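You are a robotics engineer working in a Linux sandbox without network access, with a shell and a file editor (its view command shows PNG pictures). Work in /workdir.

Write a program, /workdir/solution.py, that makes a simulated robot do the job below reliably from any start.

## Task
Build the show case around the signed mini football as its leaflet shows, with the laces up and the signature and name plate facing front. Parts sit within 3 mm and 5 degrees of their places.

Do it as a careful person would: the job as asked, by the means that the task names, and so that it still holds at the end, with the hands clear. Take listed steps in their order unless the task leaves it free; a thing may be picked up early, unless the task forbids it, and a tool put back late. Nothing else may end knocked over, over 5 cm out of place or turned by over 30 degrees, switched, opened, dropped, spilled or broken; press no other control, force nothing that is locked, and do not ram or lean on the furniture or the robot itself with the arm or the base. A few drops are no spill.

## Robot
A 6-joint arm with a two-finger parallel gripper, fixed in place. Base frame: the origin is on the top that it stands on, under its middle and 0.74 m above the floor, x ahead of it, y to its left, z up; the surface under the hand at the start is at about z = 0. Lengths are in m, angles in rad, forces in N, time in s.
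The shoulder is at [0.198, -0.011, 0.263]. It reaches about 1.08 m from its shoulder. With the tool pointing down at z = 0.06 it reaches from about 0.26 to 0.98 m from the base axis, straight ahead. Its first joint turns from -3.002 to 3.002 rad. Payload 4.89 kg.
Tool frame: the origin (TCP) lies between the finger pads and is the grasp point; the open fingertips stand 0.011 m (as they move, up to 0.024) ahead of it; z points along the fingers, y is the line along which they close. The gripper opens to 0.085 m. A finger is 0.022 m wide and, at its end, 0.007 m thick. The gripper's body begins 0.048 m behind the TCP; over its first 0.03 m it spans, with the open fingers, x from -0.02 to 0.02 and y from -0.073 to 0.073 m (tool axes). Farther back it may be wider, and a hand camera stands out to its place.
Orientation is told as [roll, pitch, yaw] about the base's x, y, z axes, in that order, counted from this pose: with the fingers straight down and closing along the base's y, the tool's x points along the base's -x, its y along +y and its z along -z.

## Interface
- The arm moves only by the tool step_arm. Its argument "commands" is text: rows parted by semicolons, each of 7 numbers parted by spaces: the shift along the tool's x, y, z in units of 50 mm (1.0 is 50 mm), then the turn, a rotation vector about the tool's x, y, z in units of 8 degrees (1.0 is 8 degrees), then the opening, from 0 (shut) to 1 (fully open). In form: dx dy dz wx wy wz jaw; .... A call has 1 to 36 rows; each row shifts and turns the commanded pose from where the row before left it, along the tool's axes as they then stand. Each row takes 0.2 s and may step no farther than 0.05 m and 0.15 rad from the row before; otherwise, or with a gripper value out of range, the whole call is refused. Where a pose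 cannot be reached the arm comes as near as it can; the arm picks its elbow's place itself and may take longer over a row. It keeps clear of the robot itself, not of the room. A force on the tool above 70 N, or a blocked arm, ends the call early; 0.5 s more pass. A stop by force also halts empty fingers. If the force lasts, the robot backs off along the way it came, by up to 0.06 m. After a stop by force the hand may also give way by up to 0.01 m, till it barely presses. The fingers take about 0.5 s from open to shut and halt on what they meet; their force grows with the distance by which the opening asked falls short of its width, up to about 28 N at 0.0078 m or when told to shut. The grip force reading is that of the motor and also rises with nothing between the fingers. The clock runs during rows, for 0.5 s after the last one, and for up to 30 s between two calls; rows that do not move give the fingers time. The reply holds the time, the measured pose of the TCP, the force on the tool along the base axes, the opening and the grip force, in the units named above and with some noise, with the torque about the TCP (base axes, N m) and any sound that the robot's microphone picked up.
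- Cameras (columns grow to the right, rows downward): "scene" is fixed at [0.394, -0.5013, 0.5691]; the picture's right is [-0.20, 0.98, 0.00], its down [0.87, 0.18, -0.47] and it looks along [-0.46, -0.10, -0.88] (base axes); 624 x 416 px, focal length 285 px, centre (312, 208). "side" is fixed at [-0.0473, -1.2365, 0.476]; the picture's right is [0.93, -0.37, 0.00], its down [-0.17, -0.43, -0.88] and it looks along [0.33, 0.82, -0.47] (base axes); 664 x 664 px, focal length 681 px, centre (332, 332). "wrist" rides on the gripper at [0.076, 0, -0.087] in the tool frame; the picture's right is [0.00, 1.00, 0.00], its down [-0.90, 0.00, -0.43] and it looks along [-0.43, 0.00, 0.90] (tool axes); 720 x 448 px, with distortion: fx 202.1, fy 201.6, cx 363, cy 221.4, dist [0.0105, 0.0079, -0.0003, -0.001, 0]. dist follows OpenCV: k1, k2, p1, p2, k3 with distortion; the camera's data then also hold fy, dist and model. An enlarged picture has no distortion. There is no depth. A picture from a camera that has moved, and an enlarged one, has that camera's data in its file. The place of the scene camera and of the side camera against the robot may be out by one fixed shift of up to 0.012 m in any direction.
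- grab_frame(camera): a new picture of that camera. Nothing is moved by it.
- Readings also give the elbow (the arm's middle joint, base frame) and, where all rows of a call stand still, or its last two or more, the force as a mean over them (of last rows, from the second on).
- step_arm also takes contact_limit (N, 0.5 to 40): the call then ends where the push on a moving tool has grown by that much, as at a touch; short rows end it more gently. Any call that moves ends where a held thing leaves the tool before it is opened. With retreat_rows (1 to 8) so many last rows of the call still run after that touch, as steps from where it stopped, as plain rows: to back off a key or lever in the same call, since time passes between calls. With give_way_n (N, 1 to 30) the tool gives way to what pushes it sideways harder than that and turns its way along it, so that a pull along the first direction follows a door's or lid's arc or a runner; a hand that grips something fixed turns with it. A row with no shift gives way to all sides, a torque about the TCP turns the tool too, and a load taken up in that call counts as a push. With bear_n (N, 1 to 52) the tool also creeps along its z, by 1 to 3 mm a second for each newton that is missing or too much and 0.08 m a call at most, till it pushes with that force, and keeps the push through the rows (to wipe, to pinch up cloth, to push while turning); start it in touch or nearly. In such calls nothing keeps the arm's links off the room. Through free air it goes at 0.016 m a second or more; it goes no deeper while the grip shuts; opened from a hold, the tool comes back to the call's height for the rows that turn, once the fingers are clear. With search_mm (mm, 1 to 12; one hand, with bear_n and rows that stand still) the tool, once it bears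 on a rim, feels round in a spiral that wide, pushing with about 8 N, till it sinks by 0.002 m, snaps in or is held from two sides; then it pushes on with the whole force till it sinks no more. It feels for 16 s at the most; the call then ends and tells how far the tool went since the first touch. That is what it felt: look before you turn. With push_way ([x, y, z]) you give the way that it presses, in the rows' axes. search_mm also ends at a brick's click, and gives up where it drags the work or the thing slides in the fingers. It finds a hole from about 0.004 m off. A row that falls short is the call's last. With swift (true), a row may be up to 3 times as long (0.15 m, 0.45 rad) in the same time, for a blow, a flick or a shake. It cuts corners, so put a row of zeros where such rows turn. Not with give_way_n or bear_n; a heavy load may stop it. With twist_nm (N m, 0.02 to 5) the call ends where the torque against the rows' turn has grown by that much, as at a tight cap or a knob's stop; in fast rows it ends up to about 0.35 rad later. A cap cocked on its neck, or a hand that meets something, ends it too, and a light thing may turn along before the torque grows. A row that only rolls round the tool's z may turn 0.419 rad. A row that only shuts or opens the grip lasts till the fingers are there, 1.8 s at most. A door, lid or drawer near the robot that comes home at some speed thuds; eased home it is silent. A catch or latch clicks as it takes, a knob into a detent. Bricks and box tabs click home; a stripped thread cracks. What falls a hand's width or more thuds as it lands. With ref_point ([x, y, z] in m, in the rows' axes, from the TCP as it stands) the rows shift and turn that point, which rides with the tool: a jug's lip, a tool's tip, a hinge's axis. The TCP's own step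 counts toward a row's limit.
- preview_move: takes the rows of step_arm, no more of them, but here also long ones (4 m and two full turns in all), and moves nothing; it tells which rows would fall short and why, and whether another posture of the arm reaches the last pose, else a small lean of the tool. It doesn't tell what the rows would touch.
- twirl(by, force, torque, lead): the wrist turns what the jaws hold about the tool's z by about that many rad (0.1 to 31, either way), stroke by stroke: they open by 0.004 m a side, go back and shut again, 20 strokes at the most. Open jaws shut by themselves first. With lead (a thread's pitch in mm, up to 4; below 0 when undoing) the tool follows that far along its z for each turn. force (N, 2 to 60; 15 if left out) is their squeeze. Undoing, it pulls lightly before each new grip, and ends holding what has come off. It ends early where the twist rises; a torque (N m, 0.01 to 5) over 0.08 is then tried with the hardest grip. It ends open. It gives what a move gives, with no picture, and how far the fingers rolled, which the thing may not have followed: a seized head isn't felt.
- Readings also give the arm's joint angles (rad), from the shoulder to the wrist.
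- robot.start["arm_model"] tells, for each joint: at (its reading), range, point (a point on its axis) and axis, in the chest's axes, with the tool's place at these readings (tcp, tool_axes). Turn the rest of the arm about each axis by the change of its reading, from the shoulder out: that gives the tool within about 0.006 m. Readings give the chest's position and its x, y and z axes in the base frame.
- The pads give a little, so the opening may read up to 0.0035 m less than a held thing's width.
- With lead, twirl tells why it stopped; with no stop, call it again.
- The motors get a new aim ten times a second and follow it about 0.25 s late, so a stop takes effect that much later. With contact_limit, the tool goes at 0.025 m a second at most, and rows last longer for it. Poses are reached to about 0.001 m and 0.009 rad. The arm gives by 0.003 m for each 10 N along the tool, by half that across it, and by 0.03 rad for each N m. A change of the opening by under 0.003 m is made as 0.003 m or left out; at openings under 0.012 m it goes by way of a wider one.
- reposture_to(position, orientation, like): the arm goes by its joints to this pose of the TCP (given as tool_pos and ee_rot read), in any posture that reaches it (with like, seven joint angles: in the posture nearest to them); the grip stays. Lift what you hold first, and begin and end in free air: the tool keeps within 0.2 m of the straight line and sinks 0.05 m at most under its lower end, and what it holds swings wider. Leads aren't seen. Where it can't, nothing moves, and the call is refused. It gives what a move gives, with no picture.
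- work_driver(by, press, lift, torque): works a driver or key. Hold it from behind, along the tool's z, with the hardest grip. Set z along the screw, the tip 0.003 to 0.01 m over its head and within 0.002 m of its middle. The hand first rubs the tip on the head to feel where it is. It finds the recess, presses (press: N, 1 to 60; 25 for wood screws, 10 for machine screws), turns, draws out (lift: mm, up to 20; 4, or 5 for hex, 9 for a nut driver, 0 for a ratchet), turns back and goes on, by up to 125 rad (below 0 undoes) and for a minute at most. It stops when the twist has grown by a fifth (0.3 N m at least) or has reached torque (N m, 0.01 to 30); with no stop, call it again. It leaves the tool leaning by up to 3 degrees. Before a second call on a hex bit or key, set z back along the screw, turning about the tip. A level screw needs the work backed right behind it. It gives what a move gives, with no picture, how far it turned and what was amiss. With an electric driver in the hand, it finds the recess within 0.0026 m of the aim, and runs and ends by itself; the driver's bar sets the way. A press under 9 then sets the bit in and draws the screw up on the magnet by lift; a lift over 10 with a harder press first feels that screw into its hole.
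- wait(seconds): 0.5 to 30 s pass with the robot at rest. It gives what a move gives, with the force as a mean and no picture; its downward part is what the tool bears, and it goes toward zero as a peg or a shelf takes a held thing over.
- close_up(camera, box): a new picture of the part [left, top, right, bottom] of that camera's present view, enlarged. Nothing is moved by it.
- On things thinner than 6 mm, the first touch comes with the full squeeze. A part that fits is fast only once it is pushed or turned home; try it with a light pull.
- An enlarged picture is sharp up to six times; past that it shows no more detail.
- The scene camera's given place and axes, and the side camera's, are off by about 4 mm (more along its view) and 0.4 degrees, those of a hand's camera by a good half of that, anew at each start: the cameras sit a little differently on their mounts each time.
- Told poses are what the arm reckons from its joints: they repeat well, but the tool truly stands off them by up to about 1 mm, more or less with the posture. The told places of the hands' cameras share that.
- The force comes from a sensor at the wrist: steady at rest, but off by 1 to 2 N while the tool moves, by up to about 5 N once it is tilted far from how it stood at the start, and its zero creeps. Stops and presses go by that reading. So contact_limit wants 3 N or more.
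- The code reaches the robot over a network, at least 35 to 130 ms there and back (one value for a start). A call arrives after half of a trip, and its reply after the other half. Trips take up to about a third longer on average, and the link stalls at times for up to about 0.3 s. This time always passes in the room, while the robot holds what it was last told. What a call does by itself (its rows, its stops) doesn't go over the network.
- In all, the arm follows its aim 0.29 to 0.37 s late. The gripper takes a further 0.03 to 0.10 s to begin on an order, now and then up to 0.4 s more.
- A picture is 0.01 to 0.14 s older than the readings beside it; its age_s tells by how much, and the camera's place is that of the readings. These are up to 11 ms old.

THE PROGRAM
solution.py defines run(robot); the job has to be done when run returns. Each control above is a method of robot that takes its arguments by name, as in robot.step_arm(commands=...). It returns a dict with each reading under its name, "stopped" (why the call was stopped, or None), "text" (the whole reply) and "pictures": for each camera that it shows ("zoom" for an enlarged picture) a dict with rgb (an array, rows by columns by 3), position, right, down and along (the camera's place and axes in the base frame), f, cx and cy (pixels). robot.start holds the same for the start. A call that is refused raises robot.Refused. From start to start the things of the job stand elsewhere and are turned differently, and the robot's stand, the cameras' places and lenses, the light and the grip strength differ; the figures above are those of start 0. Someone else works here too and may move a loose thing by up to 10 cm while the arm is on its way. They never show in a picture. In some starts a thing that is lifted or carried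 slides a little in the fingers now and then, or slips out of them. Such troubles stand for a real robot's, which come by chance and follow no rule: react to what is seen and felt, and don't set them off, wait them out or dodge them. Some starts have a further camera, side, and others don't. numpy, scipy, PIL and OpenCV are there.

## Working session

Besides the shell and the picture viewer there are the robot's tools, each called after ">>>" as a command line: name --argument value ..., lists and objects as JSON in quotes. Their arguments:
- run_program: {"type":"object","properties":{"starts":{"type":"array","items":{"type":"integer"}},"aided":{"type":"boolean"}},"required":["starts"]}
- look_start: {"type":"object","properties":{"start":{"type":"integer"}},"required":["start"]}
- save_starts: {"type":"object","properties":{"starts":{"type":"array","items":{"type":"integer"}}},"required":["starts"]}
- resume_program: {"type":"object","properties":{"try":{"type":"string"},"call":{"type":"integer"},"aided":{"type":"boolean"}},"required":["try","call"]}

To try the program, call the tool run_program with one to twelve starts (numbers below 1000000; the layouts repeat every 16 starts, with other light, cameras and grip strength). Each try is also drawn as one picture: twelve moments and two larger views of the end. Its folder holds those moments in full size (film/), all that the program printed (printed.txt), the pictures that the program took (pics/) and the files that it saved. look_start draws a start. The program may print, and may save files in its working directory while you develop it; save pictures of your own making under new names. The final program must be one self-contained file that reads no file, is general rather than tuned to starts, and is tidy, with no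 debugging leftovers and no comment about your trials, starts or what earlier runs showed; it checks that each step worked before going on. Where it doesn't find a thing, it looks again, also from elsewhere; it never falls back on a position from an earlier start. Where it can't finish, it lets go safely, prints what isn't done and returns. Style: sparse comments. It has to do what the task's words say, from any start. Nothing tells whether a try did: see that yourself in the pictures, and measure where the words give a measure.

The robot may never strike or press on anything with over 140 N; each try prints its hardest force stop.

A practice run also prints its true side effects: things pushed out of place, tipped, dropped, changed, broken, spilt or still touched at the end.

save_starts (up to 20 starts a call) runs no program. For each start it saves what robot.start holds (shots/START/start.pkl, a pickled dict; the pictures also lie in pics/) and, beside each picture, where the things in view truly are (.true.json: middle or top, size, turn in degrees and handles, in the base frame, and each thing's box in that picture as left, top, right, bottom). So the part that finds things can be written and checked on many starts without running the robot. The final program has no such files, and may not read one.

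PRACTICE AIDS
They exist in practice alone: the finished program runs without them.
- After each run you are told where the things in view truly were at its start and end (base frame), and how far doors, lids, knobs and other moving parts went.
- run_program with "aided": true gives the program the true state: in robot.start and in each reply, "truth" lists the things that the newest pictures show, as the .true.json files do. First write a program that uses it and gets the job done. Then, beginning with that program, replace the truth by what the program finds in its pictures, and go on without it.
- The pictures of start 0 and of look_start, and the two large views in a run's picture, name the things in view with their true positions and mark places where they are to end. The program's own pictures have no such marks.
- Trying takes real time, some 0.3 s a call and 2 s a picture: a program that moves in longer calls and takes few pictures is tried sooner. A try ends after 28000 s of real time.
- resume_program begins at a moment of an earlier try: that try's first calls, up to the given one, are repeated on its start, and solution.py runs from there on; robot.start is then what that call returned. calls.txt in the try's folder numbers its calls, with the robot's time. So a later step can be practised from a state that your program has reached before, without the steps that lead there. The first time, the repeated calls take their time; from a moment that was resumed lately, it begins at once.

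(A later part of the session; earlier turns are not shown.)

```bash
cd /workdir; cat runs/015_start1/calls.txt | head -30; grep -A3 -B1 "search" runs/015_start0/log.txt | cut -c1-200 | grep search | head -12; sed -n '/c3[0-9][0-9] inspect post/,$p' runs/015_start0/log.txt | cut -c1-230 | tail -32
```

```text
1 0.2 s preview_move
2 0.2 s preview_move
3 0.3 s preview_move
4 0.4 s preview_move
5 0.5 s preview_move
6 0.5 s preview_move
7 0.6 s preview_move
8 0.7 s preview_move
9 0.7 s preview_move
10 0.8 s preview_move
11 0.9 s preview_move
12 1.0 s preview_move
13 1.0 s preview_move
14 1.1 s preview_move
15 1.2 s preview_move
16 1.2 s preview_move
17 1.3 s preview_move
18 1.4 s preview_move
19 1.5 s preview_move
20 1.5 s preview_move
21 2.6 s step_arm
  search0 c9 base [(0.95, 203, -515), (0.74, 203, -515), (0.12, 204, -442), (0.11, 204, -442)]
  search1 c28 board [(0.66, 274, -747), (0.5, 292, -256), (0.14, 274, -861), (0.02, 325, -145)]
  search2 c34 cradle [(0.79, 232, -336), (0.17, 227, -357), (0.16, 238, -315), (0.13, 472, 135), (0.13, 447, 128), (0.05, 429, 142)]
  search3 c34 football [(0.51, 366, -330), (0.15, 362, -345), (0.03, 369, -298), (0.03, 356, 3), (0.03, 347, -343), (0.03, 392, -319)]
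  search4 c34 lid [(0.53, 242, -203), (0.15, 370, -179), (0.13, 249, -58), (0.12, 214, -501), (0.1, 318, -821), (0.08, 351, -509)]
  search5 c34 long pane [(0.52, 364, -683), (0.41, 248, -683), (0.36, 364, -667), (0.36, 248, -674), (0.28, 248, -714), (0.28, 364, -705), (0.09, 444, 73)]
  search6 c34 short pane [(0.78, 245, -678), (0.47, 364, -700), (0.4, 248, -704), (0.39, 306, -682), (0.35, 364, -690), (0.34, 364, -671), (0.31, 191, -685)]
  search7 c34 post [(0.59, 325, -785), (0.55, 325, -848), (0.28, 240, -850), (0.28, 242, -786), (0.21, 378, -213), (0.17, 378, -194), (0.17, 378, -181)]
  search8 c34 name plate [(0.65, 364, -195), (0.29, 200, -696), (0.29, 200, -690), (0.28, 200, -678), (0.27, 417, 90), (0.22, 290, 67)]
  search9 c166 long pane [(0.84, 249, -684), (0.67, 249, -673), (0.53, 249, -652), (0.52, 248, -703), (0.46, 365, -683), (0.41, 249, -633), (0.4, 248, -720)]
  search10 c166 short pane [(0.86, 249, -668), (0.68, 248, -701), (0.63, 248, -683), (0.49, 248, -717), (0.47, 365, -700), (0.43, 306, -683), (0.35, 190, -684)]
  search11 c166 post [(0.65, 325, -786), (0.64, 225, -786), (0.55, 325, -848), (0.35, 235, -787), (0.22, 277, -613), (0.19, 350, -786), (0.17, 305, -718)]
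  fit38 c351 inspect post 0.99 by [-0.8  0.7  0.3] [0.  0.3 1.4] -> [ 324.7 -847.5   53.8] [0.  0.3 0.8] ERR [-0.3 -0.5 -0.2] yaw -90.0 tilt 0
  fit39 c363 take post 1.00 by [0.3 0.4 0.2] [-0.1  0.  -0.4] -> [ 324.9 -847.1   53.7] [-0.1  0.3  0.4] ERR [-0.1 -0.1 -0.3] yaw -90.0 tilt 0
  grip c365 0.0 -> 15.2 28.2 [0.1 0.4 0.3] tool [ 322.4 -847.    99.7] [ -0.2 -11.8   0.4] t 361.8
  fit40 c368 measure_held post 0.94 by [ 0.1 -0.6 -1. ] [-0.  -0.2  0. ] -> [ 168.6 -574.3   87.7] [ 0.1 -0.2 -0.8] ERR [-0.4 -0.3  0.7] yaw -91.0 tilt 0
  fit41 c369 measure_base base 0.91 by [-0.4  1.  -0.1] [ 0. -0.  0.] -> [ 204.8 -512.2   11.2] [ -0.1  -0.1 -90.6] ERR [ 0.8 -0.2  0.2] yaw -91.0 tilt 0
  settle True 7 calls, off [-0.04 -0.07 -0.15] max 0.08 tilt [-0.9  2.5 -0.5]
  feel c385 10.0 -> False went 9.6 [(0.3, 0.0, -1.0), (0.4, 0.3, -0.2), (0.9, 0.4, -0.4)] rel [-0.1 -0.5 11.3] [ 0.1 -0.1  0. ]
  feel c395 16.3 -> True went 10.8 [(0.8, 0.4, -0.4), (0.9, 0.7, 1.2), (1.1, 1.0, 2.8)] rel [-1.  -0.4  0.5] [ 0.1 -0.1  0. ]
  grip c396 24.8 -> 25.2 0.1 [ 0.4  0.4 -0.4] tool [ 165.  -573.2   98.7] [  0.  -12.   -0.6] t 399.3
  fit42 c398 measure_base base 0.84 by [ 0.1 -0.7 -0.1] [ 0. -0. -0.] -> [ 204.1 -512.2   11.1] [ -0.1  -0.1 -90.6] ERR [ 0.1 -0.2  0.1] yaw -91.0 tilt 0
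  fit43 c399 check post 0.99 by [-0.1 -0.1  0.2] [-0.   0.4  0.1] -> [ 168.1 -574.    52.9] [-0.1  0.5 -0.5] ERR [ 0.1 -0.  -0.1] yaw -91.0 tilt 0
  search15 c408 lid [(0.54, 242, -203), (0.13, 250, -58), (0.1, 372, -181), (0.09, 114, -220), (0.09, 318, -817), (0.08, 351, -523)]
  search16 c408 long pane [(0.68, 249, -683), (0.52, 365, -684), (0.31, 365, -703), (0.31, 365, -666), (0.24, 306, -701), (0.09, 485, 73), (0.09, 500, 73)]
  search17 c408 short pane [(0.69, 189, -684), (0.48, 306, -684), (0.43, 365, -701), (0.42, 365, -668), (0.37, 365, -690), (0.26, 365, -658), (0.08, 510, 73)]
  search18 c408 post [(0.28, 159, -450), (0.26, 250, -734), (0.14, 145, -536), (0.14, 374, 66), (0.08, 395, -1028), (0.08, 342, 32)]
stopped: no place to look from; not built in: post, short pane, short pane, long pane, long pane, lid
 mount [1.3 0.5 1.5] [-0.   0.  -0.1] gains [0.91 0.92 0.98] calls 439
```

```bash
cd /workdir && grep -v "TEXT\|calibrate" runs/015_start6/log.txt | cut -c1-210 | sed -n '1,75p'
```

```text
  search0 c9 base [(0.94, 232, -406), (0.76, 232, -406), (0.13, 223, -482), (0.12, 223, -481)]
  search1 c28 board [(0.71, 275, -646), (0.42, 272, -157), (0.13, 275, -761), (0.03, 306, -276)]
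  search2 c34 cradle [(0.78, 81, -232), (0.18, 95, -226), (0.13, 63, -238), (0.07, 84, -256), (0.03, 190, 50), (0.01, 179, 72)]
  search3 c34 football [(0.48, 345, -230), (0.13, 341, -244), (0.03, 350, -203), (0.02, 358, -238)]
  search4 c34 lid [(0.41, 221, -103), (0.14, 317, -584), (0.11, 318, -645), (0.11, 349, -118), (0.09, 318, -720), (0.07, 241, -374)]
  search5 c34 long pane [(0.54, 309, -575), (0.45, 363, -582), (0.42, 247, -582), (0.39, 247, -572), (0.33, 363, -571), (0.28, 247, -614), (0.23, 363, -607)]
  search6 c34 short pane [(0.82, 244, -576), (0.45, 305, -582), (0.41, 247, -602), (0.4, 363, -599), (0.34, 190, -583), (0.33, 306, -579), (0.31, 363, -569)]
  search7 c34 post [(0.58, 324, -746), (0.57, 324, -684), (0.5, 224, -747), (0.32, 234, -685), (0.16, 357, -117), (0.15, 183, -459), (0.12, 356, -69)]
  search8 c34 name plate [(0.74, 343, -95), (0.43, 343, -83), (0.38, 343, -110), (0.29, 408, 67), (0.23, 199, -582), (0.19, 379, 58)]
  fit6 c57 inspect cradle 0.99 by [-2.1  0.5 -4.3] [-0.1  0.4  0.4] -> [  78.9 -231.7    8.7] [-0.1  0.4 20.8] ERR [-2.1  0.3  0.7] yaw 20.0 tilt 0
  fit7 c60 take cradle 1.00 by [ 1.1 -0.9 -0.4] [ 0.4  0.  -0.1] -> [  80.2 -232.2    8.3] [ 0.3  0.4 20.7] ERR [-0.8 -0.2  0.3] yaw 20.0 tilt 0
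  grip c62 0.0 -> 56.8 44.8 [ 0.9 -1.2  0.7] tool [  84.1 -245.2   29.3] [ -0.6  36.4 -69.7] t 76.7
  fit8 c65 measure_held cradle 1.00 by [-0.6  0.5 -0.9] [-0.   1.6 -0. ] -> [ 241.1 -402.9   50.3] [ 1.5 -0.1 82.9] ERR [0.1 0.1 0.3] yaw 82.0 tilt 1
  fit9 c66 measure_base base 0.97 by [0.2 1.1 0.3] [-0. -0.  0.] -> [ 232.7 -403.2   11.3] [ -0.2  -0.1 -97. ] ERR [ 0.7 -0.2  0.3] yaw -97.0 tilt 0
  settle True 8 calls, off [ 0.21 -0.13 -0.24] max 0.34 tilt [ 2.1 -3.8  2.6]
  feel c83 10.0 -> False went 9.7 [(0.5, -0.4, -0.4), (0.2, -0.2, -0.2), (0.4, 0.3, -0.1)] rel [ 0.1 -0.1  2.1] [ 0.2  0.1 -0.1]
  feel c86 7.1 -> True went 2.1 [(0.2, 0.0, 0.0), (0.2, -0.2, 0.8), (0.1, 0.7, 3.0)] rel [ 0.1 -0.2  0. ] [ 0.4  0.2 -0.1]
  grip c87 66.8 -> 67.2 0.0 [ 0.7 -0.7  0.2] tool [ 256.5 -406.5   46. ] [ 0.1 34.9 -7.1] t 110.9
  fit10 c89 measure_base base 0.99 by [-0.  -0.2 -0.1] [-0. -0.  0.] -> [ 232.5 -403.2   11.2] [ -0.2  -0.1 -97. ] ERR [ 0.5 -0.2  0.2] yaw -97.0 tilt 0
  fit11 c90 check cradle 1.00 by [-0.1 -0.1  0.2] [-0.1  0.1 -0.5] -> [ 242.4 -404.4   25.4] [ 0.1  0.2 82.5] ERR [0.4 0.6 0.4] yaw 82.0 tilt 0
  fit12 c96 inspect football 0.90 by [0.1 0.  0.5] [ 0.   0.  -0.1] -> [ 345.4 -229.5   35.5] [ 0.   0.  90.1] ERR [-1.6  0.5  0.5] yaw -90.0 tilt 0
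  fit13 c99 take football 0.75 by [-0.2  1.3  0.9] [0.  0.1 0. ] -> [ 346.6 -229.2   35.9] [  0.    0.  -89.8] ERR [-0.4  0.8  0.9] yaw -90.0 tilt 0
  grip c101 0.0 -> 51.7 44.6 [-0.3  0.2 -0.1] tool [ 346.9 -229.8   45.3] [  0.1  -0.2 -89.9] t 129.8
  fit14 c104 measure_held football 0.61 by [-0.3 -0.7  0.3] [ 0.1  0.5 -0. ] -> [ 241.4 -403.8   80.6] [ -0.3   0.7 -97. ] ERR [-0.6  1.2  0.6] yaw -97.0 tilt 1
  fit15 c105 measure_base base 0.90 by [-0.2 -0.6  0.1] [-0.  -0.  -0.1] -> [ 231.8 -402.9   11.3] [ -0.2  -0.1 -97.1] ERR [-0.2  0.1  0.3] yaw -97.0 tilt 0
  settle True 1 calls, off [ 0.19  0.01 -0.4 ] max 0.28 tilt [-1.7  2.6 -1.8]
  feel c115 10.0 -> False went 9.5 [(-0.5, 0.4, -0.3), (-0.2, 0.6, -0.6), (-0.1, 0.3, -0.2)] rel [0.1 0.1 1.1] [0.1 0.1 0.1]
  feel c117 6.1 -> True went 0.6 [(-0.1, 0.3, -0.2), (-0.2, 0.6, 1.6), (-0.3, 0.7, 3.5)] rel [-0.1  0.   0.5] [0.1 0.2 0.1]
  grip c118 61.7 -> 62.4 0.1 [-0.4 -0.2  0.3] tool [ 242.5 -405.    62.8] [ -0.2  -1.  -97. ] t 151.1
  fit16 c120 measure_base base 0.95 by [-0.1  0.   0. ] [-0. -0.  0.] -> [ 231.9 -402.9   11.4] [ -0.2  -0.1 -97. ] ERR [-0.1  0.1  0.4] yaw -97.0 tilt 0
  fit17 c121 check football 0.79 by [ 0.3 -0.1  0.6] [0.  0.8 0.1] -> [ 241.6 -404.3   55.4] [ -0.2   0.7 -97. ] ERR [-0.4  0.7  1.4] yaw -97.0 tilt 0
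  fit18 c127 inspect name plate 0.99 by [ 0.9 -0.5 -0.5] [ 0.3 -2.1  1.2] -> [343.5 -94.   21.5] [ 0.3 -2.1 91.2] ERR [-1.5  1.  -0.5] yaw -90.0 tilt 0
  fit19 c130 take name plate 1.00 by [1.  0.4 0.2] [ 0.2 -0.  -0.3] -> [343.9 -95.1  22.2] [ -0.1   2.1 -89. ] ERR [-1.1 -0.1  0.2] yaw -90.0 tilt 0
  grip c132 0.0 -> 2.7 39.3 [ 2.   0.  -0.1] tool [344.4 -96.2  47. ] [  0.2   2.  -89.4] t 169.4
  fit20 c135 measure_held name plate 0.53 by [ 0.  -0.8 -0.2] [-0.  -0.3 -0. ] -> [ 171.5 -395.2   55.8] [ -0.2   0.  -96.9] ERR [-0.5 -0.2 -0.2] yaw -97.0 tilt 2
  fit21 c136 measure_base base 0.90 by [-0.2  0.3 -0.2] [-0. -0.  0.] -> [ 232.2 -402.7   11.2] [ -0.2  -0.1 -97. ] ERR [0.2 0.3 0.2] yaw -97.0 tilt 0
  settle True 2 calls, off [ 0.04  0.11 -0.01] max 0.16 tilt [-1.7  0.4 -2. ]
  feel c147 10.0 -> False went 9.8 [(-0.6, -1.1, 1.2), (-0.8, -1.2, 0.5), (-0.5, -0.9, 0.6)] rel [-0.2  0.1  5.2] [0.  0.1 0.1]
  feel c152 10.2 -> True went 4.8 [(0.1, -0.6, 0.5), (0.0, -0.8, 1.4), (-0.2, -0.4, 5.9)] rel [0.1 0.2 0.4] [0.  0.3 0.1]
  grip c153 12.7 -> 12.8 0.0 [ 0.3 -0.5  0.2] tool [ 173.4 -395.8   52.8] [ -0.2   0.5 -96.9] t 197.1
  fit22 c155 measure_base base 0.89 by [0.3 0.2 0.1] [ 0.  0. -0.] -> [ 232.4 -403.    11.3] [ -0.2  -0.1 -97. ] ERR [0.4 0.  0.3] yaw -97.0 tilt 0
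  fit23 c156 check name plate 0.93 by [-0.2  0.1 -0.5] [0.1 0.1 0.4] -> [ 172.6 -395.4   27. ] [ -0.1  -0.  -96.7] ERR [-0.4 -0.4 -0. ] yaw -97.0 tilt 0
  fit24 c162 inspect post 0.49 by [0.3 1.2 0.6] [ 1.3 -0.1  5.1] -> [ 234.2 -683.4   54.1] [ 1.3 -0.1  0. ] ERR [9.2 1.6 0.1] yaw -90.0 tilt 0
  fit25 c165 take post 0.44 by [-0.1 -1.4 -0.1] [-1.  -0.  -0.7] -> [ 234.1 -684.8   53.4] [ 0.3 -0.1 -0.7] ERR [ 9.1  0.2 -0.6] yaw -90.0 tilt 0
  grip c167 0.0 -> 15.1 45.1 [-0.4  0.6  0.4] tool [ 234.  -685.7   97.9] [ -0.3   0.  179.1] t 215.8
  fit26 c170 measure_held post 0.55 by [0.1 1.  5.2] [ 0.   0.3 -0. ] -> [ 204.9 -337.6   92.8] [-0.2 -0.2 -7.1] ERR [ 8.9 -1.6  4.8] yaw -96.0 tilt 0
  fit27 c171 measure_base base 0.82 by [ 0.1 -0.6 -0.2] [-0.   0.  -0.1] -> [ 231.7 -403.    11.1] [ -0.2  -0.1 -97.1] ERR [-0.3 -0.   0.1] yaw -97.0 tilt 0
  settle True 7 calls, off [ 0.05  0.   -0.14] max 0.07 tilt [ 0.3 -1.1  2. ]
  feel c182 10.0 -> True went 1.9 [(-0.1, -0.4, 0.2), (-0.1, -0.4, 0.0), (-0.1, 0.4, 2.7)] rel [ 0. -0. 19.] [ 0.1  0.1 -0.1]
  fit28 c183 measure_held post 0.58 by [-0.   0.  -0.4] [ 0.   2.2 -0. ] -> [ 205.5 -337.2   71.2] [-0.  -2.  -7.2] ERR [ 9.5 -2.2  4.2] yaw -97.0 tilt 1
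  fit29 c185 measure_held post 0.59 by [0.1 0.  3.4] [-0.   1.1 -0. ] -> [ 205.7 -337.4   80.4] [-0.1 -3.1 -7.2] ERR [ 9.7 -2.4  8.4] yaw -97.0 tilt 1
  fit30 c186 measure_base base 0.87 by [0.2 0.1 0.1] [ 0. -0.  0.] -> [ 231.8 -403.3   11.2] [ -0.2  -0.1 -97. ] ERR [-0.2 -0.3  0.2] yaw -97.0 tilt 0
  settle False 1 calls, off [-0.26  0.03  0.5 ] max 0.32 tilt [-2.2 -4.3  6.8]
  fit31 c189 measure_held post 0.59 by [-0.   0.3 -0. ] [ 0.   1.9 -0. ] -> [ 205.2 -337.8   74.2] [-0.  -1.5 -7.4] ERR [11.2 -2.8  7.2] yaw -97.0 tilt 4
  fit32 c191 measure_held post 0.55 by [-0.  -0.1 -0. ] [ 0.   0.9 -0. ] -> [ 205.6 -337.7   78. ] [ 0.1 -2.6 -7.4] ERR [11.6 -2.7  7. ] yaw -97.0 tilt 4
  fit33 c192 measure_base base 0.86 by [0.1 0.  0.2] [-0. -0. -0.] -> [ 231.8 -403.3   11.4] [ -0.2  -0.1 -97.1] ERR [-0.2 -0.3  0.4] yaw -97.0 tilt 0
  settle True 15 calls, off [ 0.27 -0.09  0.3 ] max 0.32 tilt [-1.4  1.9 -2.9]
  feel c209 10.0 -> True went 0.3 [(-0.1, 0.1, -0.6), (0.0, -0.3, 2.4)] rel [ 0.2  0.5 21. ] [-0.  -0.1  0.2]
  fit34 c210 measure_held post 0.56 by [ 0.  -0.2 -0.8] [-0.   0.5 -0. ] -> [ 205.2 -336.7   73.1] [-0.1 -0.4 -6.9] ERR [12.2 -2.7  6.1] yaw -96.0 tilt 7
  fit35 c212 measure_held post 0.50 by [-0.1 -0.2 -4.5] [ 0.   2.6 -0. ] -> [ 206.1 -336.3   72.8] [-0.  -3.  -6.9] ERR [13.1 -2.3  1.8] yaw -96.0 tilt 7
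  fit36 c213 measure_base base 0.81 by [-0.2 -0.1  0.1] [ 0. -0.  0.] -> [ 231.8 -403.2   11.5] [ -0.2  -0.1 -97. ] ERR [-0.2 -0.2  0.5] yaw -97.0 tilt 0
  settle True 3 calls, off [-0.16  0.05 -0.18] max 0.19 tilt [ 0.3 -0.2  2.2]
  feel c223 10.0 -> True went 5.9 [(-0.3, 0.2, -0.3), (-0.4, 0.2, 0.1), (0.0, 0.6, 3.5)] rel [-0.1 -0.7 14.9] [-0.   0.1 -0.1]
  fit37 c224 measure_held post 0.58 by [0.1 0.4 4.3] [ 0.  -2.9 -0. ] -> [ 203.  -338.1   72.3] [-0.1  3.3 -7.2] ERR [12.  -3.1  5.3] yaw -97.0 tilt 10
  fit38 c226 measure_held post 0.47 by [ 0.  -0.3 -0.1] [-0.   0.2 -0. ] -> [ 202.9 -337.5   77.6] [-0.1  2.9 -7.2] ERR [11.9 -2.5  5.6] yaw -97.0 tilt 10
  fit39 c227 measure_base base 0.83 by [ 0.   0.3 -0.1] [ 0. -0. -0.] -> [ 232.1 -403.2   11.4] [ -0.2  -0.1 -97.1] ERR [ 0.1 -0.2  0.4] yaw -97.0 tilt 0
  settle True 6 calls, off [-0.04  0.18  0.31] max 0.20 tilt [2.4 0.6 1.5]
  feel c236 10.0 -> True went 1.8 [(0.1, 0.0, -0.5), (-0.1, -0.5, -0.2), (0.1, -0.1, 3.1)] rel [ 0.6  0.1 19.5] [-0.1  0.1 -0.1]
  fit40 c237 measure_held post 0.56 by [0.  0.6 0.5] [ 0.  -0.2 -0. ] -> [ 205.4 -337.8   72.9] [-0.2  0.4 -7.2] ERR [11.4 -2.8  5.9] yaw -97.0 tilt 7
  fit41 c239 measure_held post 0.65 by [ 0.1 -0.6  0.1] [ 0.  -2.5 -0. ] -> [ 204.6 -337.3   78. ] [-0.2  2.8 -7.2] ERR [10.6 -2.3  6. ] yaw -97.0 tilt 7
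  fit42 c240 measure_base base 0.85 by [ 0.  -0.2 -0.1] [ 0. -0.  0.] -> [ 232.  -403.2   11.3] [ -0.2  -0.1 -97.1] ERR [-0.  -0.2  0.3] yaw -97.0 tilt 0
  settle True 14 calls, off [ 0.36 -0.02 -0.03] max 0.37 tilt [ 3.6  1.8 -1.3]
  feel c256 10.0 -> True went 0.4 [(0.0, -0.2, 0.0), (0.1, -0.1, 2.8)] rel [-0.6  0.2 20.6] [-0.1 -0.   0.1]
  fit43 c257 measure_held post 0.51 by [ 0.1 -0.1  1.2] [-0.  -2.6 -0. ] -> [ 203.2 -336.7   74.7] [-0.2  2.8 -7. ] ERR [ 9.2 -1.7  7.7] yaw -97.0 tilt 4
  fit44 c259 measure_held post 0.54 by [ 0.   0.2 -0. ] [-0.   0.3 -0. ] -> [ 203.3 -336.7   78.6] [-0.3  2.4 -7. ] ERR [ 9.3 -1.7  7.6] yaw -97.0 tilt 4
```

```bash
cd /workdir; ls; cat mk.sh; wc -l src/*; cat src/a_geo.py src/b_shapes.py
```

```text
data.py
dev_collect.py
dev_hook.py
dev_truth.py
dv.py
lib0.py
meas.py
meas_base.py
mk.sh
mo.py
mont.py
ov.py
pics
reach_an.py
refit.py
runs
shots
solution.py
src
start0
t1.py
t2.py
t3.py
t4.py
t5.py
t_face.py
t_find.py
tools_list.py
v4
#!/bin/bash
# mk.sh [extra files]: builds solution.py
cd /workdir && cat src/[a-z]_*.py "$@" > solution.py && python3 -c "import solution" && wc -l solution.py
  130 src/a_geo.py
  152 src/b_shapes.py
  155 src/c_fit.py
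  161 src/d_arm.py
   89 src/e_eyes.py
   67 src/f_find.py
  380 src/g_job.py
 1134 total
"""Builds the football show case in the order of its leaflet.

Every part is found by its colour, then measured by fitting its edges in enlarged pictures of
the hand camera. Held parts are measured again over their places, felt in, and checked afterwards.
"""
import contextlib
import copy
import itertools
import math

import cv2
import numpy as np
from scipy.ndimage import gaussian_filter1d
from scipy.optimize import least_squares
from scipy.spatial.transform import Rotation

MM = 1e-3
X, Y, Z = np.eye(3)


class Trouble(Exception):
    """A step did not work."""


class NoViewpoint(Trouble):
    pass


# ---------------------------------------------------------------- poses (4 x 4 matrices)

def pose(at=(0, 0, 0), turn=(0, 0, 0)):
    T = np.eye(4)
    T[:3, :3] = Rotation.from_rotvec(turn).as_matrix()
    T[:3, 3] = at
    return T


def flat(x, y, z, yaw=0.0):
    return pose((x, y, z), yaw * Z)


def inv(T):
    return np.linalg.inv(T)


def apply(T, points):
    return np.asarray(points) @ T[:3, :3].T + T[:3, 3]


def shifted(T, by):
    return pose(by) @ T


def turn_of(T):
    return Rotation.from_matrix(T[:3, :3]).as_rotvec()


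def gap(A, B):
    """Distance and angle between two poses."""
    D = inv(A) @ B
    return np.linalg.norm(D[:3, 3]), np.linalg.norm(turn_of(D))


def yaw_of(T):
    return math.atan2(T[1, 0] - T[0, 1], T[0, 0] + T[1, 1])


def wrap(angle):
    return (angle + math.pi) % math.tau - math.pi


def unit(v):
    return v / (np.linalg.norm(v, axis=-1, keepdims=True) + 1e-12)


def dot(a, b):
    return (a * b).sum(-1)


def ramp(v, low, high):
    return np.clip((v - low) / (high - low), 0, 1)


def signs(n):
    return np.array(list(itertools.product((-1.0, 1.0), repeat=n)))


def box(centre, half):
    """A box given in millimetres, as (pose, half sizes)."""
    return pose(np.array(centre) * MM), np.array(half) * MM


def moved(T, boxes):
    return [(T @ B, half) for B, half in boxes]


def corners(boxes):
    return np.vstack([apply(B, signs(3) * half) for B, half in boxes])


def inside(points, boxes, margin=0.0):
    hit = np.zeros(len(points), bool)
    for B, half in boxes:
        hit |= (np.abs(apply(inv(B), points)) < half + margin).all(1)
    return hit


def hidden(points, eye, boxes):
    """Which points a box hides from the eye."""
    hit = np.zeros(len(points), bool)
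    for B, half in boxes:
        local = inv(B)
        p = apply(local, points)
        ray = apply(local, eye) - p + 1e-12
        a, b = (-half - p) / ray, (half - p) / ray
        enter, leave = np.minimum(a, b).max(1), np.maximum(a, b).min(1)
        hit |= (enter < leave) & (leave > 0) & (enter < 1)
    return hit


def clearance(first, second):
    """A lower bound on the distance between two sets of boxes; below zero they overlap."""
    least = math.inf
    for (A, a), (B, b) in itertools.product(first, second):
        apart = B[:3, 3] - A[:3, 3]
        if np.linalg.norm(apart) - np.linalg.norm(a) - np.linalg.norm(b) < least:
            u, v = A[:3, :3].T, B[:3, :3].T
            axes = unit(np.vstack([u, v, np.cross(u[:, None], v).reshape(9, 3) + 1e-6 * Z]))
            least = min(least, (np.abs(axes @ apart) - np.abs(axes @ u.T) @ a - np.abs(axes @ v.T) @ b).max())
    return least


# ---------------------------------------------------------------- colours (of white-balanced pixels)

def hues(rgb):
    r, g, b = np.moveaxis(rgb + 6.0, -1, 0)
    return np.log(r / g), np.log(b / g), (r + g + b) / 3


def salmon(rgb):
    red, blue, light = hues(rgb)
    return ramp(red, .06, .12) * ramp(red, .48, .4) * ramp(blue + .5 * red, -.19, -.11) * ramp(light, 30, 45)


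def wood(rgb):
    red, blue, light = hues(rgb)
    return ramp(red, .02, .08) * ramp(blue + .5 * red, -.11, -.17) * ramp(blue, -.58, -.48) * ramp(light, 30, 45)


def green(rgb):
    red, blue, light = hues(rgb)
    return ramp(red, -.42, -.6) * ramp(blue, -.2, -.35) * ramp(light, 18, 30)


def leather(rgb):
    red, blue, light = hues(rgb)
    return ramp(red - blue, .54, .66) * ramp(red, .18, .28) * ramp(blue, -.08, -.16)


def gold(rgb):
    red, blue, light = hues(rgb)
    return ramp(blue, -.48, -.62) * ramp(red, -.02, .08) * ramp(red, .42, .32) * ramp(light, 12, 20)


def metal(rgb):
    red, blue, light = hues(rgb)
    return np.maximum(ramp(np.abs(red + .04), .2, .14) * ramp(blue, -.3, -.2), ramp(light, 40, 28))


def cyan(rgb):
    red, blue, light = hues(rgb)
    return ramp(red, -.04, -.12) * ramp(blue - red, 0, .12) * ramp(light, 25, 40)


def black(rgb):
    red, blue, light = hues(rgb)
    return ramp(light, 75, 50) * ramp(np.hypot(red, blue), .6, .4)


# ---------------------------------------------------------------- the parts

HALF_TURN = [np.eye(4), pose(turn=math.pi * Z)]
QUARTER_TURNS = [pose(turn=k * math.pi / 2 * Z) for k in range(4)]


class Shape:
    """A part made of boxes with rounded edges, less some cut-out boxes; the origin is its middle.

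    `levels` are the heights of its middle and of its plainest cross-section before it is taken,
    `grips` are (turn about z, width, height of the fingertips, depth between the pads), all in millimetres.
    `holder` is the box that it first stands in, and `turns` are the turns that leave it looking the same.
    """

    def __init__(self, name, colour, levels, boxes, cuts=(), bulk=None, bevel=0.7, piece=3.0,
                 grips=(), holder=(), turns=HALF_TURN):
        self.name, self.colour, self.bevel = name, colour, bevel * MM
        self.rest, self.level = np.array(levels) * MM
        self.grips, self.holder, self.turns = grips, list(holder), turns
        self.opaque, self.bulk = boxes, bulk or boxes
        self.half = np.abs(corners(self.bulk)).max(0)
        pieces = []
        for (B, half), axis, side in itertools.product([*boxes, *cuts], range(3), signs(2)):
            along, u, v = np.roll(np.eye(3), -axis, 0)
            length = 2 * half[axis] - 2 * self.bevel - 0.6 * MM
            if length < 1.2 * MM:
                continue
            n = math.ceil(length / piece / MM)
            steps = ((np.arange(n) + .5) / n - .5) * length
            points = B[:3, 3] + half * (side[0] * u + side[1] * v) + steps[:, None] * along
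            around = [points + 0.1 * MM * (a * u + b * v) for a, b in signs(2)]
            solid = np.array([inside(q, boxes) & ~inside(q, cuts) for q in around])
            for k in np.flatnonzero(solid.sum(0) == 1):
                a, b = signs(2)[solid[:, k].argmax()]
                pieces.append([points[k], along * length / n / 2, -a * u, -b * v])
        self.pieces = np.array(pieces)

    def outline(self, eye):
        """Pieces of the edges in sight: middles, half lengths, normals, and which are creases, not outline."""
        points, along, n1, n2 = np.moveaxis(self.pieces, 1, 0)
        sight = unit(eye - points)
        out = unit(np.cross(along, sight))
        out *= np.sign(dot(out, n1 + n2))[:, None]
        facing = np.sort([dot(n1, sight), dot(n2, sight)], axis=0)
        crease = facing[0] > 0.12
        normal = np.where(crease[:, None], unit(n1 + n2), out)
        keep = (facing[1] > 0) & ~hidden(points + 0.3 * MM * normal, eye, self.opaque) & (crease | (facing[0] < 0))
        return (points + self.bevel * (normal - n1 - n2))[keep], along[keep], out[keep], crease[keep]

    def flank(self, x, z):
        """Points of the front where writing would be, for x and z from -1 to 1."""
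        return np.stack(np.broadcast_arrays(.85 * x, -1.0, .3 + .5 * z), -1) * self.half


class Ball(Shape):
    @staticmethod
    def radius(x):
        return 26.7 * MM * (1 - (x / (47.5 * MM)) ** 2) ** 0.77

    def outline(self, eye):
        x = np.tile(np.linspace(-45, 45, 31) * MM, 2)
        r = self.radius(x)
        slope = (self.radius(x + 1e-5) - r) / 1e-5
        reach = (r + slope * (eye[0] - x)) / math.hypot(eye[1], eye[2])
        angle = math.atan2(eye[2], eye[1]) + np.repeat([-1, 1], 31) * np.arccos(np.clip(reach, -1, 1))
        points = np.c_[x, r * np.cos(angle), r * np.sin(angle)]
        out = unit(np.c_[-slope, np.cos(angle), np.sin(angle)])
        keep = np.abs(reach) < 1
        return points[keep], (unit(np.cross(out, eye - points)) * MM)[keep], out[keep], ~keep[keep]

    def flank(self, x, z):
        radius, angle = self.radius(22 * MM * x), np.radians(30 + 22 * z)
        return np.stack([22 * MM * x, -radius * np.cos(angle), radius * np.sin(angle)], -1)


def pane(name, half):
    rim = [b for i in (-1, 1) for b in (box((i * (half - .5), 0, 0), (.5, 1.5, 37)), box((0, 0, i * 36.5), (half, 1.5, .5)))]
    return Shape(name, cyan, (46, 83), rim, bulk=[box((0, 0, 0), (half, 1.5, 37))],
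                 bevel=0.3, piece=4, grips=[(0, 3, 15, 22)], holder=[box((0, 0, -30), (half + 7, 8, 7))])


CASE_Y, POST_X, POST_Y, SLOT_Y = 9.8, 62.05, 45.05, -60.4
BOARD = Shape("board", wood, (4.5, 9), [box((0, 0, 0), (130, 115, 4.5))], piece=10)
BASE = Shape("base", salmon, (11, 20), [box((0, 0, 0), (80.15, 72.15, 11))],
             [box((i * POST_X, CASE_Y + j * POST_Y, 4), (7.85, 7.85, 7)) for i, j in signs(2)]
             + [box((0, CASE_Y, 9), (29.15, 21.4, 2)), box((0, SLOT_Y, 7), (35.6, 2.05, 4))],
             piece=4, turns=[np.eye(4)])
CRADLE = Shape("cradle", green, (13, 18), [box((0, 0, 0), (28.4, 21, 8))], [box((0, 0, 4), (24.4, 17, 4))],
               grips=[(0, 42, -1.5, 9.5), (90, 57, -1.5, 9.5)])
BALL = Ball("football", leather, (35, 38),
            [box((0, 0, 0), half) for half in ((46, 8, 8), (33, 17, 17), (22, 26, 12), (22, 12, 26))],
            grips=[(0, 52, -12, 24)], holder=[box((0, 0, -22), (29, 22, 4))], turns=[np.eye(4)])
PLATE = Shape("name plate", gold, (22, 32), [box((0, 0, 0), (35, 1.4, 13))], bevel=0.4,
              grips=[(0, 3, 0, 13)], holder=[box((0, 0, -9), (42, 8, 4))], turns=[np.eye(4)])
POST = Shape("post", metal, (53.5, 25), [box((i * 4.8, j * 4.8, 0), (2.7, 2.7, 44.5)) for i, j in signs(2)]
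             + [box((0, 0, 0), (3.5, 3.5, 44.5))], bulk=[box((0, 0, 0), (7.5, 7.5, 44.5))],
             grips=[(0, 15, 20, 24), (90, 15, 20, 24)], holder=[box((0, 0, -37.5), (14, 14, 7))], turns=QUARTER_TURNS)
SHORT_PANE, LONG_PANE = pane("short pane", 40.5), pane("long pane", 57.5)
LID = Shape("lid", black, (25, 19),
            [b for i in (-1, 1) for b in (box((i * 72.8, 0, -9.7), (1.5, 57.3, 6.3)),
                                             box((0, i * 55.8, -9.7), (74.3, 1.5, 6.3)))],
            bulk=[box((0, 0, -9.7), (74.3, 57.3, 6.3)), box((0, 0, 6), (11.5, 11.5, 10))], piece=5,
            grips=[(0, 23, 2, 14), (90, 23, 2, 14)])
```

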